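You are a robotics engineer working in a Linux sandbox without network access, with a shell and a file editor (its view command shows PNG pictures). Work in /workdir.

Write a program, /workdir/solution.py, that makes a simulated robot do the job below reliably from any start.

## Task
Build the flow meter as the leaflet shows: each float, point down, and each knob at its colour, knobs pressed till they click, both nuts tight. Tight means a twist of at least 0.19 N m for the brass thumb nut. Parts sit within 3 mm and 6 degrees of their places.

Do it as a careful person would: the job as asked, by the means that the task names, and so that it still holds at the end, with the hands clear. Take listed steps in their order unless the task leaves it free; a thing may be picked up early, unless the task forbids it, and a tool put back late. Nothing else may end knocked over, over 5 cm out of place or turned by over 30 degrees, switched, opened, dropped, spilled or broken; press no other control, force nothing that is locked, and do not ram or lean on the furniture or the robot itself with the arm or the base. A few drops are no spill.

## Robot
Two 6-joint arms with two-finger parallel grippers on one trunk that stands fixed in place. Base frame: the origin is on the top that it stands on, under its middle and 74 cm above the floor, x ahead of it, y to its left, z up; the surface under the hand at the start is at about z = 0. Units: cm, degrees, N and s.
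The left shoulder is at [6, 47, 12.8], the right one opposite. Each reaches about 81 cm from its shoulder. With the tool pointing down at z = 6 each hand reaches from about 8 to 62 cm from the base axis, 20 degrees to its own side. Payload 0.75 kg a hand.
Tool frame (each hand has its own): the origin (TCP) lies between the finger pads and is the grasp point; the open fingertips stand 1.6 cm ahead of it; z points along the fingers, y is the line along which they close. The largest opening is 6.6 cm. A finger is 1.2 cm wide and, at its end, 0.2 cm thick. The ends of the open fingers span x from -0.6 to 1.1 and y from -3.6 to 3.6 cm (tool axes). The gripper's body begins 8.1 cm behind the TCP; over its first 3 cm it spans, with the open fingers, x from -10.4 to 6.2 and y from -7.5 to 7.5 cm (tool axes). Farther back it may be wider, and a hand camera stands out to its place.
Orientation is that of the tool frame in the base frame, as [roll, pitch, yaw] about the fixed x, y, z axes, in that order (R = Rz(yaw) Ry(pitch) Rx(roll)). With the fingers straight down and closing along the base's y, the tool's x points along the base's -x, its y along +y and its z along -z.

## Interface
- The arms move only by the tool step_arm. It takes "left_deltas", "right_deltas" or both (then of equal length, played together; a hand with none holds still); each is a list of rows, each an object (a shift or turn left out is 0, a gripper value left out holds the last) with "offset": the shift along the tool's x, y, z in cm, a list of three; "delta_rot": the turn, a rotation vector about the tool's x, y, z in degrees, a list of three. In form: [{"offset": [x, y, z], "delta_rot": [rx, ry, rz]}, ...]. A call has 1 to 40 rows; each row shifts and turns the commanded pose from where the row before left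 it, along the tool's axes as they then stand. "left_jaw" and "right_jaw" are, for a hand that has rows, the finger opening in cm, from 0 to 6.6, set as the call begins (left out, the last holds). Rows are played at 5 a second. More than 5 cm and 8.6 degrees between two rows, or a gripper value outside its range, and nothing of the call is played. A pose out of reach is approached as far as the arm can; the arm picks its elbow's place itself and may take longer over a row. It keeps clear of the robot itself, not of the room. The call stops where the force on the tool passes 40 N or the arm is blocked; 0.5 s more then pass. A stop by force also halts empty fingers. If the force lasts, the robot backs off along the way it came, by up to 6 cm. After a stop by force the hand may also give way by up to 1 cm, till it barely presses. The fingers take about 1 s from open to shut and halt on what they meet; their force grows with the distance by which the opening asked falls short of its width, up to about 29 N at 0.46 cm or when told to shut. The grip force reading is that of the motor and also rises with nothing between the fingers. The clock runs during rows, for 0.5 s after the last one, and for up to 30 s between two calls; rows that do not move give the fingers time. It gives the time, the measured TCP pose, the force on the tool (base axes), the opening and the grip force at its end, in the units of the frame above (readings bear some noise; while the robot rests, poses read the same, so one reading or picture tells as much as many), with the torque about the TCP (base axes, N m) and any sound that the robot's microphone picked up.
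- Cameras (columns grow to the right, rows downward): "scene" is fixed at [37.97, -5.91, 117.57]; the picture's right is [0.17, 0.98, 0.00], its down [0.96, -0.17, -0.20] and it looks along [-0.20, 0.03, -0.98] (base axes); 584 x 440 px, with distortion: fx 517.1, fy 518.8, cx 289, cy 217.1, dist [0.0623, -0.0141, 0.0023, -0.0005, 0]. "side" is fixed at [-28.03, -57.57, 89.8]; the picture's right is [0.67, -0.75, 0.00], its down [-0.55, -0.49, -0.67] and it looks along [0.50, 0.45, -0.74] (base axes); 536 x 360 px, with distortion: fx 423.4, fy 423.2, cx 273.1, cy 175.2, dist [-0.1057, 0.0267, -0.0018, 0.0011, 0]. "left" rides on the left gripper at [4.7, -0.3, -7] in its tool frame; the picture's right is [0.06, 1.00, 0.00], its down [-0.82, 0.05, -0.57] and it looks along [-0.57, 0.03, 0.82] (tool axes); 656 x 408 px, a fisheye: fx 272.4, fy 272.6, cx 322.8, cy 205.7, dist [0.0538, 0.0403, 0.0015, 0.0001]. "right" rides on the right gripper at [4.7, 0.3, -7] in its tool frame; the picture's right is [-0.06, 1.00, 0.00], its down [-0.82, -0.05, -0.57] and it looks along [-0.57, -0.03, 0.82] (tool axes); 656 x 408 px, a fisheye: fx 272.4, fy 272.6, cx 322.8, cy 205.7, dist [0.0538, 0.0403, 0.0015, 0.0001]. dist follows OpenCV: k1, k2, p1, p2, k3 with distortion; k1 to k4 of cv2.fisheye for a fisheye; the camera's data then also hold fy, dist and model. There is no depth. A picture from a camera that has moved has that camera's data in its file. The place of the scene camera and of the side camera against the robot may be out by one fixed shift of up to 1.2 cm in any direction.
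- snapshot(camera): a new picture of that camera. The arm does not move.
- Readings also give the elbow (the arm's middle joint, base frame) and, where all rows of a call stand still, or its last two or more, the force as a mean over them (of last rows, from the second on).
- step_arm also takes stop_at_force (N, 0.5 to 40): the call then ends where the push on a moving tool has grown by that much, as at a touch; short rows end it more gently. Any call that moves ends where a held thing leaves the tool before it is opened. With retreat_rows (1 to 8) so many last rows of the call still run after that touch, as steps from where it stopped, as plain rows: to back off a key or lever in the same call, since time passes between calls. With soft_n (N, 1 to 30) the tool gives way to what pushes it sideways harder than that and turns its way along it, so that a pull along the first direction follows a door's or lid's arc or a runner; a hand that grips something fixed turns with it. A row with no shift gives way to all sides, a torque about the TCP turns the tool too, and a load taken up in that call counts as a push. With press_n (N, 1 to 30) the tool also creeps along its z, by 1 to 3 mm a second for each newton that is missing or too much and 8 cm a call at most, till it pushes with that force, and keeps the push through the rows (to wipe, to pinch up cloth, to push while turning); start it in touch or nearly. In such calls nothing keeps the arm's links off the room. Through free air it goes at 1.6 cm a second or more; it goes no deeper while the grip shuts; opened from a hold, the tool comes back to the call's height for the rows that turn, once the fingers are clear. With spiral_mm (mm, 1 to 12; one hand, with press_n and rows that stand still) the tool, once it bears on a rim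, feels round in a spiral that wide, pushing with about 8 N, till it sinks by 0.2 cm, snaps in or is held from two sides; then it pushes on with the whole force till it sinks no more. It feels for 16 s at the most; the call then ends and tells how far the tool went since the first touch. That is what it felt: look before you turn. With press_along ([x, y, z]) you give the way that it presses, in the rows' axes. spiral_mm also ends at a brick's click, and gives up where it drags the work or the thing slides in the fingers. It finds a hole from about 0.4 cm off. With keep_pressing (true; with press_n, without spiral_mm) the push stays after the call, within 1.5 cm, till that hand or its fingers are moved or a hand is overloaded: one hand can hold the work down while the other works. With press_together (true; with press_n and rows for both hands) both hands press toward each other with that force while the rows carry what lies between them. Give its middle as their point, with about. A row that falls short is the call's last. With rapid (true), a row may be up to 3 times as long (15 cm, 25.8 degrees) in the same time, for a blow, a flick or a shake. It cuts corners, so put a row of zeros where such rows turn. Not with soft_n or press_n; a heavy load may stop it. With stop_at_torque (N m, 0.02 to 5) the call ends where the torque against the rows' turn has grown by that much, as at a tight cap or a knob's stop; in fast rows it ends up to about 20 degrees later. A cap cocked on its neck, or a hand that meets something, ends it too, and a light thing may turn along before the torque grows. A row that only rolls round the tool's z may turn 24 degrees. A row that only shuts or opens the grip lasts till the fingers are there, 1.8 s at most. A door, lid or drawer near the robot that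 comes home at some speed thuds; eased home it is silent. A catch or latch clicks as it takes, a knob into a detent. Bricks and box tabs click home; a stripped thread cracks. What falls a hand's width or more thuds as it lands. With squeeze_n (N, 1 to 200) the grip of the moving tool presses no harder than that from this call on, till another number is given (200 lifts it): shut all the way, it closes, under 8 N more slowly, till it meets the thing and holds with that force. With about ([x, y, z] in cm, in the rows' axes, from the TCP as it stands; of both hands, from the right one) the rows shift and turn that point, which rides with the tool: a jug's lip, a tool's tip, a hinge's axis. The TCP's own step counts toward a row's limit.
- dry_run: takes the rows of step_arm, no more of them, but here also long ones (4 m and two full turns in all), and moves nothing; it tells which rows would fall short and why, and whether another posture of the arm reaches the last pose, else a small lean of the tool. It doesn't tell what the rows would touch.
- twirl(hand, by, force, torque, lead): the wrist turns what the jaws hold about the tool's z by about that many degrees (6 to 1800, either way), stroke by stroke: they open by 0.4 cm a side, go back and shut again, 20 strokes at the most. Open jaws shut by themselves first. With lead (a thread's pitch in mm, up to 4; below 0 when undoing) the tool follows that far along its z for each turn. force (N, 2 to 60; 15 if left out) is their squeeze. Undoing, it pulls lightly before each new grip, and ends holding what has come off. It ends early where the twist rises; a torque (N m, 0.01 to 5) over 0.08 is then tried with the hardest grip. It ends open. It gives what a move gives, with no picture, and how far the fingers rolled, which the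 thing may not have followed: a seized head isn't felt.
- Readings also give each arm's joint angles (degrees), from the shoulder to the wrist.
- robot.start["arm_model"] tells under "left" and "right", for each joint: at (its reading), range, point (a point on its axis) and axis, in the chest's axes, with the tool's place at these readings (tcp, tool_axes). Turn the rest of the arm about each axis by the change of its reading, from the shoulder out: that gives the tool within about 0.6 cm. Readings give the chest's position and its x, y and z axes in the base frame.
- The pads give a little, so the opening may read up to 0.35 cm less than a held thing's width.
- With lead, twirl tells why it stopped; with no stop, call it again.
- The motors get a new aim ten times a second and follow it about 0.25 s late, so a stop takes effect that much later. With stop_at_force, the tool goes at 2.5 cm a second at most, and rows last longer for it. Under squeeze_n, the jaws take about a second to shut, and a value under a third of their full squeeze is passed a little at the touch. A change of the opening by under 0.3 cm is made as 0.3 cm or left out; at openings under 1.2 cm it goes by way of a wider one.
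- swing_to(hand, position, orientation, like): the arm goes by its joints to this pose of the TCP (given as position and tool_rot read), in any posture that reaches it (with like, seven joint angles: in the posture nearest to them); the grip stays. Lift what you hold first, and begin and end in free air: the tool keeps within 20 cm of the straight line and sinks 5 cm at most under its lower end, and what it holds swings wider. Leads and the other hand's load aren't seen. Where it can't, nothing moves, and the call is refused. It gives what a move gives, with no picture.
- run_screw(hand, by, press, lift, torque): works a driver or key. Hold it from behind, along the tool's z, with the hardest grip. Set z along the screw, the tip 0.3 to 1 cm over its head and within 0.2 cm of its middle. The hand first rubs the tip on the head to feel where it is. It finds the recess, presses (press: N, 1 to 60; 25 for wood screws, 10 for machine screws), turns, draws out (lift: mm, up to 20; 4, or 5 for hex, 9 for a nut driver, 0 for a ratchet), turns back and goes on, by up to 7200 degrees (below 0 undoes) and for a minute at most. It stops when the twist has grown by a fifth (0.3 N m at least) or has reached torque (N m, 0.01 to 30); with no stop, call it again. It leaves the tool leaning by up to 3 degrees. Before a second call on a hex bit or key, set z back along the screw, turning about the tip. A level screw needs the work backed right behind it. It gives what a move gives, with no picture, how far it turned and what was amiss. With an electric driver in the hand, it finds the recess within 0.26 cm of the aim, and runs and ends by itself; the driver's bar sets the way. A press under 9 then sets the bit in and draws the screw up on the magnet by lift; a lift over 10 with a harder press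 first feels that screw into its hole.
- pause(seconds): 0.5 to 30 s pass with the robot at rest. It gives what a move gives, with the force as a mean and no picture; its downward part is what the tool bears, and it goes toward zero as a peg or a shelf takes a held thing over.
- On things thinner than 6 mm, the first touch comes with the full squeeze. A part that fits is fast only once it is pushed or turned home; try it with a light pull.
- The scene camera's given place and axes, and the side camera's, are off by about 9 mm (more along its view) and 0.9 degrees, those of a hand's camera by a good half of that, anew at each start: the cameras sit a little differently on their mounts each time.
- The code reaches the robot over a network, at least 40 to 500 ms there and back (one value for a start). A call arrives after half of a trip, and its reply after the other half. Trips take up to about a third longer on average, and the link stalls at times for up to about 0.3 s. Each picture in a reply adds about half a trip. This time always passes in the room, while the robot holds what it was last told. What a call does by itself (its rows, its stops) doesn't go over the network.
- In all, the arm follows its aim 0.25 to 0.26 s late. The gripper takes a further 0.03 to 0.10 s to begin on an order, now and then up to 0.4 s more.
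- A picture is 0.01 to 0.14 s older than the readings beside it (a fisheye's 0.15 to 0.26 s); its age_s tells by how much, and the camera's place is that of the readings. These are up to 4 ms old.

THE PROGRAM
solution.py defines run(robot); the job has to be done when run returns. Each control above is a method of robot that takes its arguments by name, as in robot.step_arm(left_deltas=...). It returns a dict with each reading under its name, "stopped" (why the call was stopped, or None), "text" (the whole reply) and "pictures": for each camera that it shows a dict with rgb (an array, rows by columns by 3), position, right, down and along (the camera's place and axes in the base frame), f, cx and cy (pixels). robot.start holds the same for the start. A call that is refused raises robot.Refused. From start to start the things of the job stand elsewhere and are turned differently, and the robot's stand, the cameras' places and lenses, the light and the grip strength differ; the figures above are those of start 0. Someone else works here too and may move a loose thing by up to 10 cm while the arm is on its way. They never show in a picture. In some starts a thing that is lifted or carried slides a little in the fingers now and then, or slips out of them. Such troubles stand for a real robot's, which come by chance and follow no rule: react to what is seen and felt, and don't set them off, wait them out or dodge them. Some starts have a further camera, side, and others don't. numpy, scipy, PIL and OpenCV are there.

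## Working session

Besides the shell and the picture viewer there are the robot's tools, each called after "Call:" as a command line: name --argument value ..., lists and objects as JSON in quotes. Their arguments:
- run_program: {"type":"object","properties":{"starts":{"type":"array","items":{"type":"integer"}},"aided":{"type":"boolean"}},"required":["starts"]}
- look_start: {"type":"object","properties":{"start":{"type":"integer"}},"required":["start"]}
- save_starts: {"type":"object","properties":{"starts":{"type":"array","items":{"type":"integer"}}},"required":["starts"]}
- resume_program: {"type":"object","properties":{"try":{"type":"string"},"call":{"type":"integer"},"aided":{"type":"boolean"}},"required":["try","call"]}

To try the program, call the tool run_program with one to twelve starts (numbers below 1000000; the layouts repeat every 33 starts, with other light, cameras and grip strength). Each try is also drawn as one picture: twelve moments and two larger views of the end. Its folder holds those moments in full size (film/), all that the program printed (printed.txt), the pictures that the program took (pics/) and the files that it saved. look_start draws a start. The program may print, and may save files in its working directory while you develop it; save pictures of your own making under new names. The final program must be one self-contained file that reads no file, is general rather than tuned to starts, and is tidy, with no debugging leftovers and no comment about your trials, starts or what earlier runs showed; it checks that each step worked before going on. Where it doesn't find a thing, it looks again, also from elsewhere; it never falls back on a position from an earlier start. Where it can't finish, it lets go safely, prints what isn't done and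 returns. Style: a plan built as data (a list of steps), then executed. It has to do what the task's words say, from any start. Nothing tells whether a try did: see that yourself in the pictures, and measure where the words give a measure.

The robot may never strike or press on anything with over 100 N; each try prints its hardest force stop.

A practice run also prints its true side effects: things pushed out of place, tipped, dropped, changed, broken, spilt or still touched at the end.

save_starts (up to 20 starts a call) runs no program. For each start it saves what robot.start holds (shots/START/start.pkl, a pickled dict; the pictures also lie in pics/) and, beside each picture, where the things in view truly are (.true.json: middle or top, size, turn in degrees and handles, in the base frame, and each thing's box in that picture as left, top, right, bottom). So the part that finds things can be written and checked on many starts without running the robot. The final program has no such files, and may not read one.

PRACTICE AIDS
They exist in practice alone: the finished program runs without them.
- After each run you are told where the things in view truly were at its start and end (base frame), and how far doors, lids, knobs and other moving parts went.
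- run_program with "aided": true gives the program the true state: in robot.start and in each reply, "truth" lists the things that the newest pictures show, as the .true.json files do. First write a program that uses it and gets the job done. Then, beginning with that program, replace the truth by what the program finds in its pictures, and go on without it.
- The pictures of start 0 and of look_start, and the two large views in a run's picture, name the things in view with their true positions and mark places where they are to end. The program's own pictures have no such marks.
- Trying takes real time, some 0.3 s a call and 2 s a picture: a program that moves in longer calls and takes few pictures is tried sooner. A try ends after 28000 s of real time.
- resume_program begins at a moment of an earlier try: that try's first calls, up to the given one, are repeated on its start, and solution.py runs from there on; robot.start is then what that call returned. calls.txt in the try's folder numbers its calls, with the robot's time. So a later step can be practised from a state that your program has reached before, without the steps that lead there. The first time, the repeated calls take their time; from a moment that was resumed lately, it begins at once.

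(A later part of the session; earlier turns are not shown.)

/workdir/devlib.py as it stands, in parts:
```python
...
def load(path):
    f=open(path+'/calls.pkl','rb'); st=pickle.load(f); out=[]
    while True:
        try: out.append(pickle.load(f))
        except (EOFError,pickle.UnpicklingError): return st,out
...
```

```bash
cd /workdir && cat src/80_skills.py src/90_plan.py src/95_run.py
```

```text
# ---------------------------------------------------------------- seeing parts from the hand

@dataclass
class Load:
    """A held part, its pose in the tool's frame, and the opening at which it is held."""
    part: Thing
    pose: np.ndarray
    width: float


def rack_of(bench, part):
    return next(rack for rack in bench.things if any(shape is part.shape for shape, _ in RACKED.get(rack.shape, ())))


def locate(bench, view, part, shift, least):
    """A resting part's pose as one picture shows it. One that stands in a rack is located by the rack."""
    hiders = solids_of(bench.standing(part))
    if part.state == "racked":
        rack = rack_of(bench, part)
        found = fit(rack.shape, rack.pose, [view], play_of((shift, shift, 0.05), (0.1, 0.1, 1)), solids_of(bench.standing(rack)), 300)
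        log(f"  rack {found.support:.2f}/{found.count:.0f} {twist_of(inverse(rack.pose) @ found.pose)}")
        if found.support > 0.55:
            guess = found.pose @ inverse(rack.pose) @ part.pose
            found = fit(part.shape, guess, [view], play_of((0.05, 0.05, 0.03), 1), hiders)
            log(f"  {part.shape.name} {found.support:.2f}/{found.count:.0f} {twist_of(inverse(part.pose) @ found.pose)}")
            return found.pose if found.count else guess
    found = fit(part.shape, part.pose, [view], resting_play(part.shape, part.pose, shift, 3), hiders, 300)
    log(f"  {part.shape.name} {found.support:.2f}/{found.count:.0f} {twist_of(inverse(part.pose) @ found.pose)}", part, found.pose)
    if found.support < least:
        raise Lost(f"the {part.shape.name} is not where it was")
    return found.pose if found.support > 0.4 else part.pose


def centred(shape, grip):
    """A part's pose in the tool's frame once the pads have set it straight between them."""
    across = unit(Y - grip[:3, 2] * grip[1, 2]) if shape.is_round else grip[:3, 0] * np.sign(grip[1, 0])
    straight = pose(PAD, turn(np.cross(across, Y), np.degrees(1))) @ pose(-PAD) @ grip
    return shifted(straight, -straight[1, 3] * Y)


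def sight_load(bench, view, arm):
    """Corrects the held part's pose in the tool's frame; it may have slid or swung between the pads."""
    load, hiders = arm.load, solids_of(bench.standing())
    feel_load(arm)

    def slid(by, shift, swing, tries):
        grip = shifted(load.pose, by)
        spread = play_of((shift, 0.02, shift), (0.3, swing, 0.3), inverse(grip) @ pose(PAD))
        return fit(load.part.shape, view.tool @ grip, [view], spread, hiders, tries)

    down = unit(-view.tool[2, :3] * [1, 0, 1])
    near = slid(0 * Z, 0.1, 1.5, 300)
    far = max((slid(by, 0.25, 6, 900) for by in (0 * Z, 0.5 * down, 1.0 * down, 1.5 * down, 0.7 * Z)), key=lambda f: f.score)
    for found in (near, far):
        log(f"  load {found.support:.2f}/{found.count:.0f} {twist_of(pose(-PAD) @ inverse(view.tool) @ found.pose @ inverse(load.pose) @ pose(PAD))} w {arm.opening}", load.part, found.pose)
    found = far if far.score > near.score + 0.08 else near
    if found.support > 0.45:
        load.pose = inverse(view.tool) @ found.pose


def has_slipped(arm):
    return arm.opening < 0.3 * arm.load.width


def feel_load(arm):
    if has_slipped(arm):
        raise Lost(f"the {arm.load.part.shape.name} has slipped out of the fingers")


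def sight_meter_again(bench, view, arm):
    """The correction that takes the meter to where this picture shows it."""
    others = [*bench.standing(bench.meter), Thing(arm.load.part.shape, view.tool @ arm.load.pose)]
    found = fit(METER, bench.meter.pose, [view], play_of(0.12, 0.3), solids_of(others), 300)
    log(f"  meter {found.support:.2f}/{found.count:.0f} {twist_of(inverse(bench.meter.pose) @ found.pose)}")
    return found.pose @ inverse(bench.meter.pose) if found.support > 0.5 else pose()


# ---------------------------------------------------------------- picking and placing

TIP = np.array([0.2, 0, FINGERTIP])


def raised(arm, tool, height):
    """Joint angles for a tool pose lifted by a height."""
    q = arm.joints_for(shifted(tool, height * Z))
    if arm.leeway(q) < 0:
        raise Trouble(f"the {arm.side} arm can't reach")
    return q


def rise(bench, arm, least=1.0):
    """Lifts the hand straight up till it is clear, with what it holds or with the fingers shut."""
    heights = np.arange(least, 16, 0.5)
    q = arm.joints_for(pose(heights[:, None] * Z) @ arm.pose)
    balls = np.vstack([bench.balls(arm), hand_balls(arm.opening if arm.load else 0)])
    gaps = np.where(arm.leeway(q) > 2, bench.space(arm, balls, added=[CLUTTER]).clearance(q), -9)
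    if gaps.max() > -9:
        enough = min(gaps.max() - 0.01, 2.0 if arm.load else 1.0)
        arm.slide(shifted(arm.pose, heights[np.argmax(gaps > enough)] * Z), learn=0)


def pick(bench, move):
    part, arm = move.part, move.arm
    part.pose = move.start
    bench.travel(arm, raised(arm, part.pose @ inverse(move.grip), LIFT), move.opening)
    part.pose = locate(bench, bench.look(arm), part, 0.3, 0.45)
    goal = part.pose @ inverse(move.grip)
    arm.slide(shifted(goal, 1.5 * Z))
    arm.settle(shifted(goal, 1.5 * Z), 0.2)
    arm.slide(goal, step=0.4)
    arm.settle(goal, 0.12)
    part.pose = locate(bench, bench.look(arm), part, 0.15, 0.2)
    arm.grip(0)
    log(f"  grip off {twist_of(inverse(move.grip) @ inverse(arm.pose) @ part.pose)} width {arm.opening} force {arm.reply[arm.side + '_gripper_force']}")
    if arm.opening < 0.12:
        raise Lost(f"the grip missed the {part.shape.name}")
    part.state, arm.load = "held", Load(part, centred(part.shape, inverse(arm.pose) @ part.pose), arm.opening)
    arm.slide(shifted(arm.pose, LIFT * Z))
    sight_load(bench, bench.look(arm), arm)
    if bench.space(arm, bench.balls(arm)).clearance(arm.joints[None])[0] < 0.3:
        rise(bench, arm)


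def height_over(arm, goal):
    """How far the held part is above a pose."""
    return (arm.pose @ arm.load.pose)[2, 3] - goal[2, 3]


def over(arm, goal, height):
    """The tool's pose that holds the part at a height above a pose."""
    return shifted(goal, height * Z) @ inverse(arm.load.pose)


def suited(bench, arm, place):
    """The place, turned as suits the present grip best."""
    part = arm.load.part
    costs = put_costs(bench, arm, part, place, arm.load.pose[None])[0]
    if not np.isfinite(costs).any():
        raise Trouble(f"the {part.shape.name} is held awkwardly")
    return replace(place, pose=alike(part.shape, place.pose)[costs.argmin()])


def line_up(bench, arm, place):
    """Brings the held part to just over its place; gives the place as the hand's camera sees it."""
    bench.travel(arm, raised(arm, over(arm, place.pose, 0), place.entry + 2.5))
    for height in (1.0, 0.3):
        view, grip = bench.look(arm), arm.load.pose
        sight_load(bench, view, arm)
        if norm(twist_of(inverse(grip) @ arm.load.pose) / [0.3, 0.3, 0.3, 4, 4, 4]) > 1:
            return line_up(bench, arm, suited(bench, arm, place))
        goal = (sight_meter_again(bench, view, arm) if place.entry else pose()) @ place.pose
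        arm.slide(over(arm, goal, place.entry + height), step=0.4)
    return goal


def enter(bench, arm, goal, entry):
    """Sets the part's foot into or over what takes it."""
    depth = min(entry, 0.75)
    for attempt in range(6):
        arm.settle(over(arm, goal, entry + 0.25), 0.06, arm.load.pose[:3, 3])
        report(arm, goal, "settled")
        arm.slide(over(arm, goal, entry - depth), step=0.3, learn=0)
        if height_over(arm, goal) > entry - 0.55 * depth:
            arm.push(-2.5 * Z, arm.load.pose[:3, 3], 0.15)
        report(arm, goal, "plunged")
        if height_over(arm, goal) > entry - 0.55 * depth and attempt % 3 == 2:
            arm.send([arm.command], press_n=8, spiral_mm=3)
            report(arm, goal, "spiral")
        if height_over(arm, goal) < entry - 0.55 * depth:
            return
        arm.slide(over(arm, goal, entry + 0.8), learn=0)
        sight_load(bench, bench.look(arm), arm)
    raise Trouble(f"the {arm.load.part.shape.name} does not go in")


def press_home(bench, arm, goal, forces):
    """Takes the part the rest of the way down, and pushes it with these forces (N) in turn."""
    foot = arm.load.pose[:3, 3]
    if height_over(arm, goal) > 0.5:
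        arm.slide(over(arm, goal, 0.1), learn=0)
    for force in forces:
        arm.push(-force * Z, foot, 0.2)
        report(arm, goal, f"push {force}")
    arm.push(-1 * Z, foot)
    if height_over(arm, goal) > 0.45:
        sight_load(bench, bench.look(arm), arm)
    if height_over(arm, goal) > 0.45:
        raise Trouble(f"the {arm.load.part.shape.name} does not go all the way down")


def let_go(arm, where, state, aside=(0, 0, 0)):
    part = arm.load.part
    feel_load(arm)
    step = arm.joints_for(shifted(arm.pose, aside)) - arm.joints
    arm.play([arm.corrected(arm.command) + step + SLACK * np.clip(step / 0.1, -1, 1)], release_opening(part.shape))
    part.pose, part.state, arm.load = where, state, None


def set_down(bench, arm, place):
    """Stands or lays the held part on the mat."""
    goal = line_up(bench, arm, place)
    arm.settle(over(arm, goal, 0.25), 0.15)
    arm.slide(over(arm, goal, -0.05), step=0.2, learn=0)
    arm.push(-1.5 * Z, arm.load.pose[:3, 3], max(height_over(arm, goal), 0))
    report(arm, goal, "down")
    let_go(arm, goal, "loose")
    rise(bench, arm)


def insert(bench, arm, step, place):
    goal = line_up(bench, arm, place)
    enter(bench, arm, goal, place.entry)
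    if step.finish in ("press", "click"):
        press_home(bench, arm, goal, (5, 12, 16) if step.finish == "press" else (5,))
    report(arm, goal, "release")
    let_go(arm, goal @ inverse(place.pose) @ step.seat_in(bench.meter), "placed", place.aside)
    rise(bench, arm)


def report(arm, seat, what):
    heard = [line for line in arm.reply["text"].splitlines() if line.startswith(("heard", "the ", "stopped"))]
    rel = twist_of(inverse(seat) @ arm.pose @ arm.load.pose)[:5] if arm.load else apply(inverse(seat) @ arm.pose, TIP)
    log(f"  {what} {rel} F {arm.reply[arm.side + '_contact_force']} {arm.opening} {heard or ''}")


# ---------------------------------------------------------------- pressing knobs and tightening nuts

def hand_over(bench, part, height, opening, leans):
    """The arm, and its joint angles, that best put the fingertips at a height on a placed part's axis."""
    grips = pose(FINGERTIP * Z) @ inverse(pose(height * Z, downward(0, leans)))
    costs = np.array([hold_costs(bench, arm, part, Place(part.pose), grips, opening, 2.5) for arm in bench.arms])
    if not np.isfinite(costs).any():
        raise Trouble(f"no hand can get at the {part.shape.name}")
    k, g, s = np.unravel_index(costs.argmin(), costs.shape)
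    bench.park(bench.other(bench.arms[k]))
    return bench.arms[k], alike(part.shape, part.pose)[s] @ inverse(grips[g])


def click(bench, knob):
    """Presses a knob with the shut fingertips till it is heard to click."""
    arm, tool = hand_over(bench, knob, knob.shape.height + 0.6, 0, np.arange(-45, 46, 7.5))
    tool = shifted(tool, apply(tool, FINGERTIP * Z) - apply(tool, TIP))
    bench.travel(arm, raised(arm, tool, 1.2), 0)
    arm.settle(tool, 0.15, TIP)
    arm.sounds.clear()
    for force in (6, 16, 22, 26, 30, 34, 38, 42):
        arm.push(-force * Z, TIP, 0.5 if force < 10 else 0)
        report(arm, knob.pose, f"press {force}")
        if arm.sounds:
            break
    rise(bench, arm)
    if not arm.sounds:
        raise Trouble(f"the {knob.shape.name} does not click")


STROKE = 140  # to either side of the wrist's middle
PITCH = 0.1
BEARING_TWIST, TIGHT_TWIST, AIMED_TWIST = 0.08, 0.19, 0.24  # N m


def tighten(bench, nut):
    """Runs a nut down its rod in strokes of the wrist, and goes on in small steps once it bears."""
    arm, tool = hand_over(bench, nut, 0.75, pick_opening(NUT), [0])
    tool = arm.tool_at(arm.joints_for(tool) * (1 - ROLL) - STROKE * ROLL)
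    bench.travel(arm, raised(arm, tool, 2.5), pick_opening(NUT))
    seen = sight_nut(bench, arm, nut)
    tool[:2, 3] = seen[:2]
    arm.slide(tool, step=0.4)
    free_turn = 360 * (seen[2] - nut.pose[2, 3] - 0.13) / PITCH
    frictions, twists, bearing_grips = [0.09] * 3, [0.0] * 3, 0
    for _ in range(16):
        arm.settle(tool, 0.08)
        arm.grip(0)
        small_steps = 0
        if free_turn > 2 * STROKE:
            frictions.append(arm.roll(2 * STROKE))
            free_turn -= 2 * STROKE
        while arm.joints[5] < STROKE - 5 and small_steps < 10 and sorted(twists)[-3] < AIMED_TWIST:
            bearing = max(twists[-4:]) > BEARING_TWIST
            small_steps += bearing
            twists.append(arm.roll(min(5 if bearing else 35, STROKE - arm.joints[5])) - np.median(frictions))
        arm.grip(pick_opening(NUT))
        log(f"  stroke {arm.joints[5]:.0f} {frictions[3:]} {np.round(twists[-14:], 2)} {apply(inverse(nut.pose) @ arm.pose, FINGERTIP * Z)}")
        bearing_grips += small_steps > 6
        if sorted(twists)[-3] >= AIMED_TWIST or bearing_grips == 5:
            break
        arm.roll(-STROKE - arm.joints[5])
    rise(bench, arm, 2.0)
    if sight_nut(bench, arm, nut)[2] > nut.pose[2, 3] + 0.2 or sorted(twists)[-3] < TIGHT_TWIST:
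        raise Trouble("a nut does not come tight")


def sight_nut(bench, arm, nut):
    guess = shifted(nut.pose, 0.3 * Z)
    found = fit(NUT, guess, [bench.look(arm)], play_of((0.12, 0.12, 0.35), 0.5), solids_of(bench.standing(nut)), 600)
    log(f"  nut {found.support:.2f}/{found.count:.0f} {found.pose[:3, 3] - nut.pose[:3, 3]}", nut, found.pose)
    if found.support < 0.4:
        nut.state = "loose"
        raise Lost("a nut is not on its rod")
    return found.pose[:3, 3]


# ---------------------------------------------------------------- the plan

@dataclass
class Step:
    """A part and its seat in the meter's frame.

    The part first meets the meter at entry above its seat. If fall is given,
    it is let go that much above the seat, tipped back by tilt, while the hand
    steps back by aside.
    """
    shape: Shape
    seat: tuple
    entry: float
    finish: str = "press"
    fall: float = 0.0
    tilt: float = 0.0
    aside: float = 0.0

    @property
    def proud(self):
        """How far above its seat the part may stand till it is pressed or screwed home."""
        return 0.6 if self.finish in ("click", "tighten") else 0.0

    def seat_in(self, meter):
        return meter.pose @ pose(self.seat)

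    def is_seated(self, part, meter):
        off = part.middle - apply(self.seat_in(meter), self.shape.middle)
        return norm(off[:2]) < 0.35 and off[2] < 0.35 + self.proud and tilt_of(part.pose) < 5

    def place(self, meter):
        release = meter.pose @ pose(np.add(self.seat, self.fall * Z), turn(Y, self.tilt))
        return Place(release, self.entry - self.fall, self.aside * meter.pose[:3, 0])


TUBE_FOOT = DECK - 1.5
TUBE_TOP = TUBE_FOOT + TUBE.height
BAR_FOOT = DECK + SLEEVE.height - 0.1
NUT_FOOT = BAR_FOOT + BAR.height

PLAN = (
    [Step(KNOBS[colour], (KNOB_X, y, DECK - 0.6), 1.1, "click") for colour, y in COLOUR_Y.items()]
    + [Step(SLEEVE, (0, y, DECK - 0.05), ROD_TOP - DECK + 0.05) for y in (ROD_Y, -ROD_Y)]
    + [Step(TUBE, (0, y, TUBE_FOOT), 1.5) for y in COLOUR_Y.values()]
    + [Step(FLOATS[colour], (0, y, TUBE_FOOT), TUBE.height, "drop", fall=8.0) for colour, y in COLOUR_Y.items()]
    + [Step(STOPPER, (0, y, TUBE_TOP - 0.88), 0.88) for y in COLOUR_Y.values()]
    + [Step(PLATE, (SLOT_X, 0, DECK - 1.1), 1.1, "drop", fall=0.4, tilt=2.0, aside=0.25)]
    + [Step(BAR, (0, 0, BAR_FOOT), ROD_TOP - BAR_FOOT)]
    + [Step(NUT, (0, y, NUT_FOOT), ROD_TOP - NUT_FOOT, "tighten", fall=0.6) for y in (ROD_Y, -ROD_Y)])


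# ---------------------------------------------------------------- carrying out the plan

ATTEMPTS = 9


def fetch(bench, shape, place, whim):
    """Takes a part into a hand that can bring it to its place; gives that arm."""
    for _ in range(4):
        parts = [part for part in bench.things if part.shape is shape and part.state in ("loose", "racked")]
        if not parts:
            raise Lost(f"no {shape.name} is to be seen")
        in_the_way = [part for part in parts if norm((part.pose - place.pose)[:2, 3]) < 1.5]
        move = choose_move(bench, in_the_way or parts, place, whim)
        log(f"{shape.name} {move.arm.side} cost {move.cost:.1f} final {move.is_final} lean {180 - tilt_of(move.start @ inverse(move.grip)):.0f} {180 - tilt_of(move.place.pose @ inverse(move.grip)):.0f} at {move.part.middle} opening {move.opening:.1f}")
        pick(bench, move)
        if move.is_final:
            return move.arm
        set_down(bench, move.arm, move.place)
    raise Trouble(f"no good grip on the {shape.name} is found")


def looks_at(bench, arm, place):
    """Pictures of a place, one at a time: from where the hand is, then from elsewhere."""
    yield bench.look(arm)
    for q in postures_round(bench, arm, place, 3):
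        bench.travel(arm, q)
        yield bench.look(arm)


def check_seat(bench, arm, step, part):
    hiders = solids_of([thing for thing in bench.standing(part) if thing.shape is not TUBE])
    best = UNSEEN
    for view in looks_at(bench, arm, part.middle):
        found = fit(part.shape, part.pose, [view], play_of((0.1, 0.1, 0.3), 1.5), hiders, 400)
        log(f"  seat {found.support:.2f}/{found.count:.0f} {twist_of(inverse(part.pose) @ found.pose)}", part, found.pose)
        if found.support > 0.42 and found.count > 6:
            if step.is_seated(Thing(part.shape, found.pose), bench.meter):
                return
            best = max(best, found, key=lambda f: f.score)
    if best.count:
        part.pose, part.state = best.pose, "loose"
        raise Trouble(f"the {part.shape.name} does not sit in its place")
    part.state = "missing"
    raise Lost(f"the {part.shape.name} is not to be seen in its place")


def clear_hands(bench):
    """Lifts both hands clear after a mishap; tells whether one has lost what it held."""
    dropped = False
    for arm in bench.arms:
        arm.rest()
        if arm.load and has_slipped(arm):
            arm.load.part.state, arm.load, dropped = "missing", None, True
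        if not arm.load and 0.12 < arm.opening and arm.jaw == 0:
            arm.grip(arm.opening + 1)
        rise(bench, arm, 0.5)
    return dropped


def put_aside(bench, arm):
    """Sets what the hand holds down on the mat."""
    part = arm.load.part
    for stop in stops_for(bench, part, False) + stops_for(bench, part, True):
        if np.isfinite(put_costs(bench, arm, part, stop, arm.load.pose[None])).any():
            return set_down(bench, arm, suited(bench, arm, stop))
    raise Trouble(f"there is no room to put the {part.shape.name} down")


def recover(bench, step, mishap, attempt):
    """Gets ready for another attempt at a step; gives its part if that has found its seat by itself."""
    if clear_hands(bench) or isinstance(mishap, Lost):
        look_again(bench, attempt, [(step.shape, step.seat_in(bench.meter))])
        for part in bench.things:
            if part.shape is step.shape and part.state == "loose" and step.is_seated(part, bench.meter):
                part.pose, part.state = step.seat_in(bench.meter), "placed"
                return part
    for arm in bench.arms:
        if arm.load and step.shape is not PLATE:
            costs = put_costs(bench, arm, arm.load.part, step.place(bench.meter), arm.load.pose[None])
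            if attempt % 3 == 0 or costs.min() > 4 * EASY:
                put_aside(bench, arm)
    return None


def carry_out(bench, step):
    place, part, mishap = step.place(bench.meter), None, None
    for attempt in range(ATTEMPTS):
        try:
            if mishap:
                part = recover(bench, step, mishap, attempt) or part
            if part is None or part.state != "placed":
                arm = next((arm for arm in bench.arms if arm.load), None) or fetch(bench, step.shape, place, 2 * attempt)
                part = arm.load.part
                insert(bench, arm, step, suited(bench, arm, place))
                check_seat(bench, arm, step, part)
            if step.finish == "click":
                click(bench, part)
            if step.finish == "tighten":
                tighten(bench, part)
            return
        except (Trouble, bench.robot.Refused) as trouble:
            print(f"{step.shape.name}: {trouble}")
            log(f"TROUBLE {step.shape.name}: {trouble}")
            mishap = trouble
    raise Trouble(mishap)


def get_to_know(bench):
    for attempt in range(3):
        try:
            return explore(bench, attempt)
        except (Trouble, bench.robot.Refused) as trouble:
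            print(f"survey: {trouble}")
    raise Trouble("the table could not be surveyed")


def withdraw(bench):
    """Leaves both hands empty and out of the way."""
    for arm in bench.arms:
        try:
            if arm.load:
                clear_hands(bench)
            if arm.load:
                put_aside(bench, arm)
            rise(bench, arm, 0.5)
            bench.park(arm)
        except (Trouble, bench.robot.Refused) as trouble:
            print(f"withdrawing: {trouble}")


def run(robot):
    bench, left = Bench(robot), list(PLAN)
    try:
        get_to_know(bench)
        while left:
            carry_out(bench, left[0])
            left.pop(0)
    except Trouble as trouble:
        print(f"Stopped, because {trouble}. Not done: {', '.join(step.shape.name for step in left)}.")
    withdraw(bench)
```

```bash
cd /workdir && cat tmp/lg.py tmp/c.py tmp/s1.py; ls runs/022_start1 | head -40; cat runs/022_start1/log.txt | cut -c1-220 | sed -n '95,215p'
```

```text
import sys,re,numpy as np
for d in sys.argv[1:]:
    name=''; prev=None
    for l in open(f'/workdir/runs/{d}/log.txt'):
        if ' cost ' in l: name=l[11:].split(' cost')[0]
        m=re.search(r'err \[([^\]]*)\]',l)
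        if 'TROUBLE' in l: print(d,l.rstrip()[:150])
        if m:
            e=np.array(m.group(1).split(),float)
            if np.linalg.norm(e)>(.45 if 'stock' in l else .25) and not ' nut 0.' in l: print(d[-3:],name,re.sub(r' +',' ',l.rstrip())[:150])
from dv import *
st,calls=load('runs/'+sys.argv[1]); a=int(sys.argv[2]); b=int(sys.argv[3]); 
for i,(n,kw,r) in enumerate(calls):
    if a<=i+1<=b:
        h='left' if 'left_deltas' in kw or kw.get('hand')=='left' else 'right' if 'right_deltas' in kw or kw.get('hand')=='right' else None
        if isinstance(r,str) or not h: print(i+1,n,r if isinstance(r,str) else ''); continue
        extra=[l for l in r['text'].splitlines() if not l.startswith(('left','right','chest','time_s'))]
        print(i+1,n,len(kw.get(h+'_deltas',[])),{k:v for k,v in kw.items() if 'deltas' not in k},r.get('time_s'),r.get(h+'_position'),r.get(h+'_contact_force'),r.get(h+'_grip_width'),*extra)
from dv import *
import glob
run=sys.argv[1]; st,calls=load('runs/'+run); a=int(sys.argv[2]); b=int(sys.argv[3]); h=sys.argv[4]; name=sys.argv[5]
f=sorted(glob.glob('runs/%s/state_*.pkl'%run),key=lambda p:float(p.split('state_')[1][:-4]))[-1]
bench,k,n=load_state(f); x={x.side:x for x in bench.arms}[h]
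for i,(n,kw,r) in enumerate(calls):
    if isinstance(r,str) or 'left_position' not in r or not a<=i+1<=b: continue
    x.read(r); T=[t for t in r.get('truth') or [] if name in t['name'] and 'holder' not in t['name']]
    t=min(T,key=lambda t:norm(x.pose[:3,3]-t['centre'])) if T else None
    extra=[l for l in r['text'].splitlines() if not l.startswith(('left','right','chest','time_s'))]
    print(i+1,n,len(kw.get(h+'_deltas',[])),r['time_s'],'tcp',x.pose[:3,3],'w',x.opening,r[h+'_gripper_force'],t and (t['centre'],t.get('tilt'),'in tool',apply(inverse(x.pose),t['centre'])),*extra)
calls.pkl
calls.txt
film
film.png
log.txt
pics
printed.txt
solution.py
state_242.6.pkl
state_306.6.pkl
state_369.2.pkl
state_436.6.pkl
state_496.0.pkl
state_552.3.pkl
state_609.8.pkl
state_674.3.pkl
state_729.9.pkl
state_765.9.pkl
state_807.5.pkl
state_851.4.pkl
state_907.6.pkl
 254   471   meter 0.96/148 [ 0.    0.01 -0.02  0.06 -0.02  0.02]
 260   480   settled [-0.01 -0.07 11.93  0.12 -0.16] F [-0.4, -0.5, 2.2] 1.12 
 261   482   plunged [ 0.07 -0.05 10.89 -0.12 -0.03] F [0.7, -0.9, 2.8] 1.12 
 263   487   push 5 [ 0.06  0.01 -0.02 -0.2   0.1 ] F [0.7, -3.1, 4.8] 1.12 
 264   488   push 12 [ 0.03 -0.05 -0.03 -0.64  0.21] F [4.3, -5.5, 12.6] 1.12 
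 265   490   push 16 [ 0.02 -0.07 -0.03 -0.73  0.32] F [5.5, -6.3, 17.1] 1.12 
 266   491   release [ 0.03 -0.06 -0.02 -0.82  0.3 ] F [1.8, -2.5, -2.3] 1.12 
 270   496   seat 0.78/51 [ 0.02 -0.04 -0.04 -0.26 -0.17 -0.  ] | err [-0.04 -0.02 -0.04] tilt 0/0
 270   496 STEP 4 real 446
 272   501 sleeve right cost 1.3 final True lean 15 15 at [ 34.97 -29.71   4.98] opening 2.7
 275   506   rack 0.91/88 [-0.02 -0.03  0.02  0.   -0.    0.  ]
 275   506   sleeve 0.76/45 [-0.03 -0.02  0.01 -0.17 -0.11  0.  ]
 280   512   rack 0.89/85 [ 0.04  0.03  0.    0.03 -0.01  0.  ]
 280   512   sleeve 0.64/38 [ 0.06  0.02 -0.    0.08 -0.08  0.  ]
 281   514   grip off [-0.08 -0.06 -0.02 -0.17 -0.04 -0.  ] width 1.13 force 33.3
 284   518   load 0.73/50 [-0.04  0.02  0.04 -0.03 -1.18  0.01] w 1.13 | err [0.16 0.   0.04] tilt 1/1
 284   518   load 0.73/49 [-0.08  0.01  0.09 -0.04 -0.98  0.02] w 1.13 | err [0.19 0.02 0.  ] tilt 1/1
 287   525   load 0.63/43 [0.   0.   0.   0.   0.01 0.  ] w 1.13 | err [-0.02  0.03  0.07] tilt 1/1
 287   525   load 0.63/44 [ 0.01  0.   -0.01  0.01 -0.03 -0.  ] w 1.13 | err [-0.02  0.03  0.08] tilt 1/1
 287   525   meter 0.93/215 [ 0.   -0.06  0.   -0.07 -0.02  0.02]
 290   529   load 0.66/45 [-0.01  0.    0.01  0.07  0.04 -0.02] w 1.13 | err [0.04 0.02 0.03] tilt 1/1
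 290   529   load 0.65/45 [-0.02  0.    0.03  0.07  0.11 -0.02] w 1.13 | err [0.04 0.03 0.02] tilt 1/1
 290   529   meter 0.93/212 [ 0.01 -0.06 -0.02 -0.09 -0.02 -0.02]
 295   536   settled [ 0.02 -0.01 11.77 -0.06 -0.04] F [6.4, 11.6, 4.8] 1.13 
 296   538   plunged [ 0.03  0.03 10.99 -0.03 -0.25] F [6.3, 10.5, 4.2] 1.13 
 298   543   push 5 [ 0.12  0.04  0.32  0.13 -0.86] F [4.8, 8.7, 3.8] 1.12 
 299   544   push 12 [ 0.12  0.07 -0.01  0.22 -0.86] F [4.5, 6.7, 7.7] 1.12 
 300   546   push 16 [ 0.13  0.08 -0.01  0.32 -0.95] F [6.2, 11.2, 16.3] 1.12 
 301   547   release [ 0.14  0.11 -0.01  0.42 -0.94] F [3.9, 5.6, 0.8] 1.12 
 305   552   seat 0.84/56 [-0.01  0.09 -0.07  0.49 -0.48 -0.  ] | err [ 0.01  0.   -0.07] tilt 1/0
 305   552 STEP 5 real 500
 307   561 tube left cost 0.7 final True lean 0 0 at [39.48 28.3   5.03] opening 3.4
 310   566   rack 0.96/46 [ 0.05  0.02 -0.02  0.   -0.    0.06]
 310   566   tube 0.71/38 [ 0.03  0.07 -0.01  0.18  0.26  0.06]
 315   573   rack 0.96/44 [ 0.07  0.02 -0.02  0.01 -0.    0.11]
 315   573   tube 0.54/29 [ 0.06  0.02 -0.02  0.34  0.69  0.11]
 316   575   grip off [0.1  0.04 0.02 0.32 0.79 0.08] width 1.88 force 32.7
 319   578   load 0.63/43 [ 0.02 -0.    0.    0.03 -0.49  0.  ] w 1.88 | err [ 0.06 -0.04 -0.05] tilt 1/1
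 319   578   load 0.75/49 [ 0.17 -0.    1.67  0.23 -0.24 -0.  ] w 1.88 | err [-0.1   0.05 -1.72] tilt 2/1
 322   584   load 0.57/37 [-0.01  0.    0.03 -0.07 -0.28 -0.  ] w 1.88 | err [ 0.03 -0.07 -1.84] tilt 1/1
 322   584   load 0.57/38 [-0.04  0.    0.07 -0.08 -0.13 -0.  ] w 1.88 | err [ 0.05 -0.08 -1.88] tilt 0/1
 322   584   meter 0.92/179 [ 0.04  0.    0.    0.11 -0.02  0.07]
 325   588   load 0.62/41 [-0.01 -0.    0.01  0.01 -0.04 -0.  ] w 1.88 | err [-0.   -0.02 -1.79] tilt 1/1
 325   588   load 0.64/44 [-0.1   0.    0.31  0.05  0.21 -0.  ] w 1.88 | err [ 0.06 -0.07 -2.09] tilt 0/1
 325   588   meter 0.92/173 [ 0.04 -0.   -0.01  0.12 -0.04  0.05]
 331   597   settled [-0.08  0.01  1.7  -0.16  0.02] F [-2.1, 1.3, 0.2] 1.88 
 332   599   plunged [ 0.15  0.01  0.93 -0.14 -0.08] F [0.3, -1.4, 2.7] 1.88 
 334   602   push 5 [-0.01  0.04 -0.21  0.03  0.62] F [-0.1, 0.4, 1.0] 1.88 
 335   603   push 12 [-0.24 -0.03 -1.2  -0.01  1.61] F [2.5, -2.5, 2.1] 1.88 
 336   604   push 16 [-0.34 -0.01 -1.79  0.03  2.11] F [-1.5, 1.1, 14.1] 1.88 
 337   606   release [-0.35 -0.01 -1.78  0.04  2.31] F [-2.4, 3.5, -1.2] 1.88 
 341   610   seat 0.75/41 [-0.   -0.02 -0.05 -0.17  0.11 -0.  ] | err [ 0.01 -0.03 -0.04] tilt 0/0
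 341   610 STEP 6 real 555
 342   610 tube left cost 0.7 final True lean 0 0 at [39.9  39.29  5.03] opening 3.4
 345   617   rack 0.92/84 [-0.03  0.04 -0.02  0.01 -0.01 -0.44]
 345   617   tube 0.70/38 [-0.01  0.   -0.03  0.02 -0.64 -0.43]
 351   625   rack 0.88/73 [ 0.01  0.04 -0.05  0.01 -0.02 -0.32]
 351   625   tube 0.59/30 [ 0.03  0.03 -0.05  0.19 -0.04 -0.32]
 352   626   grip off [ 0.18 -0.03  0.1  -0.03 -0.31 -0.06] width 1.87 force 33.4
 355   630   load 0.63/43 [ 0.01  0.    0.03  0.05 -0.97 -0.  ] w 1.87 | err [-0.15  0.04 -0.16] tilt 1/0
 355   630   load 0.75/49 [-0.06 -0.01  1.6   0.23  2.32  0.  ] w 1.87 | err [-0.26  0.06 -1.73] tilt 2/0
 358   638   load 0.56/36 [-0.    0.    0.04 -0.04 -1.37 -0.  ] w 1.87 | err [ 0.08 -0.08 -1.82] tilt 2/2
 358   638   load 0.60/39 [ 0.19  0.    0.03 -0.03 -5.45 -0.  ] w 1.87 | err [ 0.15 -0.2  -1.78] tilt 6/2
 358   638   meter 0.90/153 [ 0.05 -0.02  0.01  0.05  0.01  0.01]
 361   642   load 0.68/44 [-0.    0.    0.01 -0.08 -0.15 -0.  ] w 1.87 | err [ 0.11 -0.01 -1.76] tilt 1/1
 361   642   load 0.68/43 [-0.    0.    0.01 -0.07 -0.15 -0.  ] w 1.87 | err [ 0.11 -0.01 -1.77] tilt 1/1
 361   642   meter 0.88/145 [ 0.07 -0.01  0.    0.06  0.01  0.02]
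 367   651   settled [ 0.    0.08  1.73 -0.02  0.04] F [0.2, 0.0, 1.3] 1.87 
 368   652   plunged [ 0.06  0.15  0.98  0.19 -0.26] F [1.0, -0.5, 1.7] 1.87 
 370   655   push 5 [-0.26 -0.02 -0.28 -0.15  0.65] F [-0.9, 1.2, 0.6] 1.87 
 371   656   push 12 [-0.19 -0.04 -0.46 -0.15  0.24] F [2.0, -3.1, 15.7] 1.87 
 372   658   push 16 [-0.09 -0.03 -0.47 -0.06 -0.05] F [2.4, -4.5, 20.2] 1.87 
 373   659   release [-0.09 -0.06 -0.47 -0.06 -0.15] F [0.4, -1.8, 1.6] 1.87 
 377   663   seat 0.34/17 [-0.01  0.01 -0.19  0.46 -4.16  0.  ] | err [-0.27 -4.64 -0.2 ] tilt 4/0
 380   669   seat 0.26/12 [-0.04  0.03 -0.7  -0.58 -1.36 -0.  ] | err [-0.08 -4.54 -0.7 ] tilt 1/0
 383   674   seat 0.42/23 [-0.06  0.03 -0.07 -0.13 -1.26  0.  ] | err [-0.09 -4.58 -0.07] tilt 1/0
 383   674 STEP 7 real 622
 384   674 tube left cost 0.7 final True lean 0 0 at [39.69 33.8   5.03] opening 3.4
 387   680   rack 0.93/71 [-0.1   0.08 -0.04  0.   -0.01  0.28]
 387   680   tube 0.72/39 [-0.11  0.   -0.04 -0.09  0.45  0.28]
 392   687   rack 0.89/63 [-0.06  0.11 -0.05 -0.   -0.02  0.24]
 392   687   tube 0.60/31 [-0.06  0.06 -0.05  0.29  0.72  0.23]
 393   689   grip off [0.04 0.04 0.09 0.32 0.77 0.21] width 1.88 force 32.7
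 396   692   load 0.61/42 [-0.04 -0.   -0.04 -0.01 -0.8   0.  ] w 1.88 | err [ 0.03 -0.06 -0.18] tilt 1/1
 396   692   load 0.79/52 [ 0.04 -0.    1.67  0.05 -0.14 -0.  ] w 1.88 | err [-0.11 -0.03 -1.89] tilt 2/1
 399   700   load 0.64/42 [ 0.    0.    0.02 -0.04 -0.92 -0.  ] w 1.88 | err [ 0.09 -0.07 -1.89] tilt 1/1
 399   700   load 0.69/45 [ 0.14  0.    0.08  0.13 -4.94 -0.  ] w 1.88 | err [ 0.18 -0.24 -1.93] tilt 5/1
 399   700   meter 0.90/114 [ 0.02 -0.02 -0.    0.03 -0.01  0.05]
 402   703   load 0.63/42 [ 0.01  0.   -0.01 -0.02  0.29 -0.  ] w 1.88 | err [ 0.14 -0.08 -1.89] tilt 1/1
 402   703   load 0.64/42 [ 0.04  0.    0.11 -0.02 -0.1  -0.  ] w 1.88 | err [ 0.15 -0.07 -2.02] tilt 1/1
 402   703   meter 0.89/112 [ 0.05 -0.01 -0.    0.02 -0.01  0.11]
 411   716   settled [-0.03  0.07  1.78 -0.14  0.02] F [-0.9, -1.4, 2.0] 1.88 
 413   719   plunged [ 0.14  0.09  0.88  0.07 -0.18] F [-0.8, 2.2, 0.2] 1.88 
 415   722   push 5 [ 0.11 -0.05 -0.01 -0.01 -0.07] F [0.5, -1.3, 2.1] 1.88 
 416   723   push 12 [-0.05 -0.04 -1.3  -0.06  0.93] F [1.7, -1.2, 2.2] 1.88 
 417   724   push 16 [-0.22 -0.04 -1.87 -0.03  1.43] F [1.9, -2.3, 14.8] 1.88 
 418   726   release [-0.23 -0.03 -1.87 -0.02  1.53] F [-1.2, 1.5, -0.2] 1.88 
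 422   730   seat 0.76/41 [-0.01 -0.01 -0.02  0.05 -0.2   0.  ] | err [ 0.06 -0.02 -0.02] tilt 0/0
 422   730 STEP 8 real 680
 423   730 red float left cost 1.2 final True lean 0 0 at [33.9  34.    2.63] opening 2.7
 426   736   red float 0.75/27 [-0.16 -0.   -0.02  0.   -0.04 -0.  ] | err [-0.08  0.    0.01] tilt 0/0
 431   743   red float 0.55/20 [ 0.07 -0.02 -0.02  0.05 -0.02 -0.  ] | err [-0.03 -0.05 -0.01] tilt 0/0
 432   744   grip off [ 0.09 -0.01  0.07  0.14 -0.19  0.02] width 1.12 force 32.7
 435   748   load 0.61/14 [ 0.02 -0.01  0.1  -0.01 -0.7   0.  ] w 1.12 | err [-0.01 -0.12 -0.12] tilt 1/0
 435   748   load 0.83/16 [-0.13  0.01  0.35 -0.05 -0.52 -0.  ] w 1.12 | err [ 0.12 -0.18 -0.37] tilt 1/0
 438   754   load 0.95/18 [ 0.01  0.01 -0.03 -0.02  0.37 -0.01] w 1.12 | err [ 0.23 -0.23 -0.28] tilt 1/1
 438   754   load 0.97/18 [ 0.02  0.01 -0.05 -0.02  0.61 -0.01] w 1.12 | err [ 0.22 -0.23 -0.26] tilt 1/1
 438   754   meter 0.92/168 [ 0.04 -0.02  0.02  0.1   0.    0.05]
 441   757   load 0.96/18 [ 0.    0.   -0.01 -0.02  0.1  -0.  ] w 1.12 | err [ 0.24 -0.22 -0.36] tilt 0/1
 441   757   load 0.96/18 [-0.14  0.01  0.17 -0.05  2.8  -0.01] w 1.12 | err [ 0.32 -0.28 -0.55] tilt 3/1
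 441   757   meter 0.92/166 [ 0.07 -0.01  0.01  0.07 -0.01  0.01]
 443   761   settled [-0.04  0.01  1.33  0.16  0.09] F [2.0, -1.7, 2.4] 1.12 
 444   762   plunged [-0.02 -0.14  0.3  -0.31  0.06] F [1.4, -1.3, 2.3] 1.12 
 444   762   release [-0.02 -0.14  0.3  -0.31  0.06] F [1.4, -1.3, 2.3] 1.12 
 448   766   seat 0.50/10 [-0.02 -0.02 -0.04  0.08 -0.11  0.  ] | err [ 0.02 -0.14 -0.02] tilt 0/0
 448   766 STEP 9 real 712
 449   766 yellow float left cost 4.5 final True lean 15 15 at [32.84 22.66  1.14] opening 2.7
 452   773   yellow float 0.74/27 [ 0.11 -0.06 -0.02 -0.   -0.05 -0.  ] | err [ 0.02 -0.05  0.02] tilt 0/0
 456   778   yellow float 0.49/18 [ 0.04 -0.02 -0.01  0.03 -0.02 -0.  ] | err [ 0.06 -0.05  0.01] tilt 0/0
 457   780   grip off [-0.01  0.08 -0.03  0.16 -0.03 -0.  ] width 1.11 force 33.2
 460   783   load 0.75/18 [-0.01 -0.01  0.09 -0.   -1.27 -0.  ] w 1.11 | err [ 0.04  0.   -0.08] tilt 1/1
```

```bash
cd /workdir && cat tmp/s2.py; cat tmp/dv.py; cat devlib.py; cat tmp/tail.py; ls runs/022_start1/pics | sed -n '1,5p'; ls runs/022_start1/pics | wc -l
```

```text
# offline: sight_load on the slide pictures and on normal ones
from dv import *
import glob
core.log=lambda t,*a: print(t)
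run='021_start1'
bench,k,n=load_state([f for f in glob.glob('runs/%s/state_*.pkl'%run) if '460' in f][0])
st,A,V=views_of('runs/'+run); arm=bench.arms[1]
for v in V:
    if v.call in (257,260):
        v.arm=arm; v.known=(None,None)
        part=[t for t in bench.things if t.shape is SLEEVE and t.state=='racked'] or [part]; part=part[0]; part.state='held'
        tool=v.tool; R=tool[:3,:3].T
        g=pose(PAD+np.array([0,0,0.0]),R)@pose((0,0,-7.2)); g=centred(SLEEVE,g)
        arm.load=Load(part,g,1.13); arm.opening=1.11; t=time.time(); sight_load(bench,v,arm); print(v.call,apply(arm.load.pose,SLEEVE.middle),time.time()-t)
import sys,pickle,time; sys.path.insert(0,'/workdir'); sys.path.insert(0,'/workdir/tmp')
from core import *
import core; View.known=(None,None)
from devlib import *
from plot import *
np.set_printoptions(precision=2,suppress=True,linewidth=220)
class St:
    def __init__(s,st): s.start=st
def views_of(path):
    st,calls=load(path); A={h:Arm(St(st),h) for h in('left','right')}; V=[]
    for i,(n,kw,r) in enumerate(calls):
        if isinstance(r,str): continue
        if n=='snapshot':
            c=kw['camera']; v=View(r['pictures'][c],A.get(c)); v.call=i+1; v.truth=r.get('truth'); V.append(v)
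        elif 'left_position' in r:
            for a in A.values(): a.read(r)
    return st,A,V
def show(view,items,sc=2,crop=None,hiders=None,gamma=1,label=''):
    im=cv2.resize(np.uint8(255*(view.rgb[:,:,::-1]/255)**gamma),None,fx=sc,fy=sc,interpolation=cv2.INTER_CUBIC); allu=[]
    for (sh,wh),col in zip(items,[(255,0,255),(0,255,255),(255,255,0)]*20):
        e=visible_edges(sh,wh,view,hiders); uv=view.project(apply(wh,e[:,:3])); allu+=list(uv)
        for u in uv: cv2.circle(im,tuple(np.round(((u+.5)*sc-.5)*8).astype(int)),7,col,-1,cv2.LINE_AA,3)
    if crop:
        c=np.mean(allu,0) if allu else np.array(view.rgb.shape[1::-1])/2
        im=cv2.getRectSubPix(im,(int(crop[0]*sc),int(crop[1]*sc)),tuple(np.round(c*sc).tolist()))
    cv2.putText(im,label,(3,14),0,.5,(0,255,255)); return im
TRUTH={s:list(t.values()) if isinstance(t,dict) else t for s,t in pickle.load(open('/workdir/tmp/allt.pkl','rb')).items()}
def shape_fit(model,p,obs,sp,rounds=4,reaches=(4,2.5,1.6,1.6,1.6,1.6,1.6,1.6),own=True,verbose=True):
    """obs: list of groups [prior pose, spread, pose, [(view, world->cam matrix)...]]; model(p,view)->Shape"""
    p=np.array(p,float); p0=p.copy(); n=len(p)
    for rd in range(rounds):
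        H=np.diag(1/np.square(sp)); g=H@(p0-p); keep=[]; rs=[]; ws=[]
        for o in obs:
            JJ=[];rr=[];ww=[]
            for v,C in o[3]:
                tc=C@o[2]; eye=inverse(tc)[:3,3]
                def ed(q):
                    s=model(q,v); return s.edges if s.profile is None else np.vstack([s.edges,s.silhouette(eye)])
                E=ed(p); vis=model(p,v).outline(eye); m=(np.abs(E[:,None,:3]-vis[None,:,:3]).sum(-1)<1e-9).any(1)
                P=apply(tc,E[:,:3]); m&=v.within(v.pixels(P))&(P[:,2]>0)
                if own: m&=~v.behind_fingers(P,0.08)
                if len(o)>4 and o[4] is not None: m&=~hidden(o[4],apply(o[2],E[:,:3]),inverse(C)[:3,3],0.05)
                if m.sum()<5: continue
                e=E[m]; uv,nm=edge_pixels(e,tc,v); off,stg=find_edges(v,uv,nm,e[:,9:],reaches[rd])
                sl=1e3*((v.pixels(apply(tc,e[:,None,:3]+1e-3*np.eye(3)))-uv[:,None])*nm[:,None]).sum(-1)
                Jp=[]
                for i in range(n):
                    E2=ed(p+1e-5*np.eye(n)[i]); Jp.append(((E2[m,:3]-e[:,:3])*sl).sum(1)/1e-5 if len(E2)==len(E) else np.zeros(len(e)))
                JJ.append(np.c_[sl,np.radians(np.cross(e[:,:3],sl)),np.array(Jp).T]); rr.append(off); ww.append(stg/(1+(off/(.5*reaches[rd]))**2)**2)
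            if not JJ: continue
            J=np.vstack(JJ); r=np.concatenate(rr); w=np.concatenate(ww); rs.append(r); ws.append(w); N=J.T@(J*w[:,None]); b=J.T@(w*r)
            Pr=np.diag(1/np.square(np.maximum(o[1],1e-4))); A=N[:6,:6]+Pr; bb=b[:6]-Pr@twist_of(inverse(o[0])@o[2]); B=N[:6,6:]
            H=H+N[6:,6:]-B.T@np.linalg.solve(A,B); g=g+b[6:]-B.T@np.linalg.solve(A,bb); keep.append((o,A,B,bb))
        d=np.linalg.solve(H,g); p=p+d
        for o,A,B,bb in keep: o[2]=o[2]@twist(np.linalg.solve(A,bb-B@d))
        r=np.concatenate(rs); w=np.concatenate(ws)
    if verbose: print('rms',np.sqrt((w*r*r).sum()/w.sum()).round(3),'support',w.mean().round(2),'\np ',p.round(3).tolist(),'\nsd',(.3*np.sqrt(np.diag(np.linalg.inv(H)))).round(3).tolist())
    return p
def old_views(path):
    st,log=pickle.load(open(path+'/log.pkl','rb')); A={h:Arm(St(st),h) for h in('left','right')}; V=[]
    for l in log:
        if l[0]=='pic': A[l[1]].read(l[3]); V.append(View(l[2],A[l[1]]))
    return st,A,V
"""dev only: records all robot calls so that a run can be looked into afterwards"""
import pickle, traceback, sys, time, numpy as np
class Recorder:
    def __init__(s,robot):
        s._r=robot; s.start=robot.start; s.Refused=robot.Refused; s.n=0; s._f=open('calls.pkl','wb'); pickle.dump(robot.start,s._f); s.last=robot.start; s.base=0; s.truth=robot.start.get('truth')
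    def __getattr__(s,name):
        def call(**kw):
            s.n+=1
            try: r=getattr(s._r,name)(**kw)
            except s.Refused as e: pickle.dump((name,kw,str(e)),s._f); s._f.flush(); raise
            pickle.dump((name,kw,r),s._f); s._f.flush(); s.last=r if 'time_s' in r else s.last; s.truth=r.get('truth'); return r
        return call
    def __reduce__(s): return (type(None),())
def load(path):
    f=open(path+'/calls.pkl','rb'); st=pickle.load(f); out=[]
    while True:
        try: out.append(pickle.load(f))
        except (EOFError,pickle.UnpicklingError): return st,out
class Replay:
    class Refused(Exception): pass
    class End(BaseException): pass
    def __init__(s,path,stop=None): s.start,s.calls=load(path); s.n=0; s.stop=stop or len(s.calls); s.last=s.start
    def __getattr__(s,name):
        def call(**kw):
            if s.n>=s.stop: raise s.End()
            nm,k,r=s.calls[s.n]; s.n+=1
            if nm!=name: raise s.End(f'diverged at {s.n}: {name} for {nm}')
            if isinstance(r,str): raise s.Refused(r)
            s.last=r; return r
        return call
    def __reduce__(s): return (type(None),())
def guarded(f,*a):
    try: return f(*a)
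    except Exception:
        t=traceback.format_exc(); open('error.txt','w').write(t); print('CRASH',' | '.join(l.strip() for l in t.splitlines()[-7:] if not set(l.strip())<=set('^~ ')))
def save_state(bench,extra=None):
    import core
    r=bench.robot; n=r.n+getattr(r,'base',0); t=r.last['time_s']
    names={id(v):v.name for v in shapes_of(core)}
    class P(pickle.Pickler):
        def persistent_id(s,o): return names.get(id(o))
    with open('state_%.1f.pkl'%t,'wb') as f: P(f).dump((bench,extra,n))
    print('[state call %d t %.0f]'%(n,t))
def shapes_of(core):
    L=[v for v in vars(core).values() if isinstance(v,core.Shape)]
    return L+list(core.KNOBS.values())+list(core.FLOATS.values())
def read_state(path,robot=None):
    import core
    names={v.name:v for v in shapes_of(core)}
    class U(pickle.Unpickler):
        def persistent_load(s,k): return names[k]
    bench,extra,n=U(open(path,'rb')).load(); bench.robot=robot
    for a in bench.arms: a.robot=robot
    if robot is not None: robot.base=n
    return bench,extra
def resume_state(robot):
    import glob,os,re
    t=robot.start['time_s']
    if t<1: return None
    k=re.search(r'start(\d+)',os.getcwd()).group(1); best=None
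    for f in sorted(glob.glob('/workdir/runs/*_start%s/state_*.pkl'%k)):
        if abs(float(f.split('state_')[1][:-4])-t)<1.5:
            b,e=read_state(f,robot); d=max(np.abs(np.array(robot.start[a.side+'_position'])-a.reading[:3,3]).max() for a in b.arms)
            if best is None or d<=best[0]: best=(d,f)
    print('resumed',best); b,e=read_state(best[1],robot)
    for a in b.arms: a.read(robot.start)
    return b,e

def dev_run(G,robot):
    """runs the program of globals G with a recorder, a log file with the truth beside estimates, and saved states"""
    import types,os,re,glob
    rec=Recorder(robot); f=open('log.txt','w'); B=[]; t0=time.time(); ns=types.SimpleNamespace(**G)
    def log(text,part=None,where=None):
        if part is not None and B and B[0].meter is not None:
            m=B[0].meter.pose[:3,3]; off=m-np.array([round((m[0]-2)/5)*5+2,round(m[1]/5)*5,0]); c=G['apply'](where,part.shape.middle)-off*[1,1,0]
            w=part.shape.name.split(); T=[t for t in rec.truth or [] if all(x in t['name'] for x in w) and 'holder' not in t['name']]
            if T:
                t=min(T,key=lambda t:np.linalg.norm(c-t['centre'])); text+=' | err %s tilt %.0f/%s'%(np.round(c-t['centre'],2),G['tilt_of'](where),t.get('tilt'))
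        f.write('%4d %5.0f %s\n'%(rec.n+rec.base,rec.last['time_s'],text)); f.flush()
    G['log']=log
    names={v.name:v for v in shapes_of(ns)}; ids={id(v):k for k,v in names.items()}
    class P(pickle.Pickler):
        def persistent_id(s,o): return ids.get(id(o))
        def reducer_override(s,o):
            if isinstance(o,type) and G.get(o.__name__) is o: return (_cls,(o.__name__,))
            return NotImplemented
    class U(pickle.Unpickler):
        def persistent_load(s,k): return names[k]
    _G.update(G)
    def carry_out(bench,step):
        k=[i for i,s in enumerate(G['PLAN']) if s is step][0]
        with open('state_%.1f.pkl'%rec.last['time_s'],'wb') as g: P(g).dump((bench,k,rec.n+rec.base))
        log('STEP %d real %.0f'%(k,time.time()-t0)); G['_carry_out'](bench,step)
    G['carry_out']=carry_out
    init=G['Bench'].__init__
    def init2(s,r): init(s,r); B.append(s)
    G['Bench'].__init__=init2
    def go():
        if robot.start['time_s']<1: return G['_run'](rec)
        k=re.search(r'start(\d+)',os.getcwd()).group(1); best=None
        for p in sorted(glob.glob('/workdir/runs/*_start%s/state_*.pkl'%k)):
            if abs(float(p.split('state_')[1][:-4])-robot.start['time_s'])<4:
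                try: b,e,n=U(open(p,'rb')).load()
                except Exception: continue
                d=max(np.abs(np.array(robot.start[a.side+'_position'])-a.reading[:3,3]).max() for a in b.arms)
                if best is None or d<=best[0]: best=(d,p,b,e,n)
        d,p,b,e,rec.base=best; print('resumed',round(d,2),p[-30:]); b.robot=rec; B.append(b)
        for a in b.arms: a.robot=rec; a.read(robot.start)
        if 'dev_main' in G: return G['dev_main'](b,e)
        for step in G['PLAN'][e:G.get('LAST',99)]: carry_out(b,step)
        G["withdraw"](b)
    guarded(go); log('END real %.0f'%(time.time()-t0))
_G={}
def _cls(name): return _G[name]
def load_state(path):
    import core; _G.update(vars(core)); names={v.name:v for v in shapes_of(core)}
    class U(pickle.Unpickler):
        def persistent_load(s,k): return names[k]
    return U(open(path,'rb')).load()
import sys, time; sys.path.insert(0,'/workdir')
import devlib
np.set_printoptions(precision=2,suppress=True,linewidth=200)
_run,_carry_out=run,carry_out
def run(robot):
    devlib.dev_run(globals(),robot)
000_left.json
000_left.png
000_right.json
000_right.png
000_scene.json
590
```

```bash
cd /workdir && cat > tmp/w1.py <<'E'
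# show snapshots at given calls, cropped near fingers
from dv import *
run=sys.argv[1]; cs=[int(c) for c in sys.argv[2].split(',')]; box=[int(x) for x in sys.argv[3].split(',')] if len(sys.argv)>3 else [0,0,656,408]; sc=float(sys.argv[4]) if len(sys.argv)>4 else 1; cols=int(sys.argv[5]) if len(sys.argv)>5 else 3
st,calls=load('runs/'+run); ims=[]
for c in cs:
    while calls[c-1][0]!='snapshot': c+=1
    p=list(calls[c-1][2]['pictures'].values())[0]['rgb'][box[1]:box[3],box[0]:box[2],::-1]
    im=cv2.resize(p,None,fx=sc,fy=sc,interpolation=cv2.INTER_CUBIC); cv2.putText(im,str(c),(3,14),0,.5,(0,255,255)); ims.append(im)
while len(ims)%cols: ims.append(0*ims[0])
cv2.imwrite('tmp/o.png',np.vstack([np.hstack(ims[i:i+cols]) for i in range(0,len(ims),cols)]))
E
cd /workdir && PYTHONPATH=tmp python3 tmp/w1.py 022_start1 315,319,322,355,361,377 230,110,430,330 2.4
```

```text
Traceback (most recent call last):
  File "/workdir/tmp/w1.py", line 2, in <module>
    from dv import *
  File "/workdir/tmp/dv.py", line 2, in <module>
    from core import *
  File "/workdir/core.py", line 11, in <module>
    import cv2
ModuleNotFoundError: No module named 'cv2'
```

View /workdir/tmp/o.png

```text
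The path /workdir/tmp/o.png does not exist. Please provide a valid path.
```

```bash
cd /workdir && echo $PYTHONPATH | cut -c1-200; python3 tmp/w1.py 022_start1 315,319,322,355,361,377 230,110,430,330 2.4
```

```text
(no output)
```

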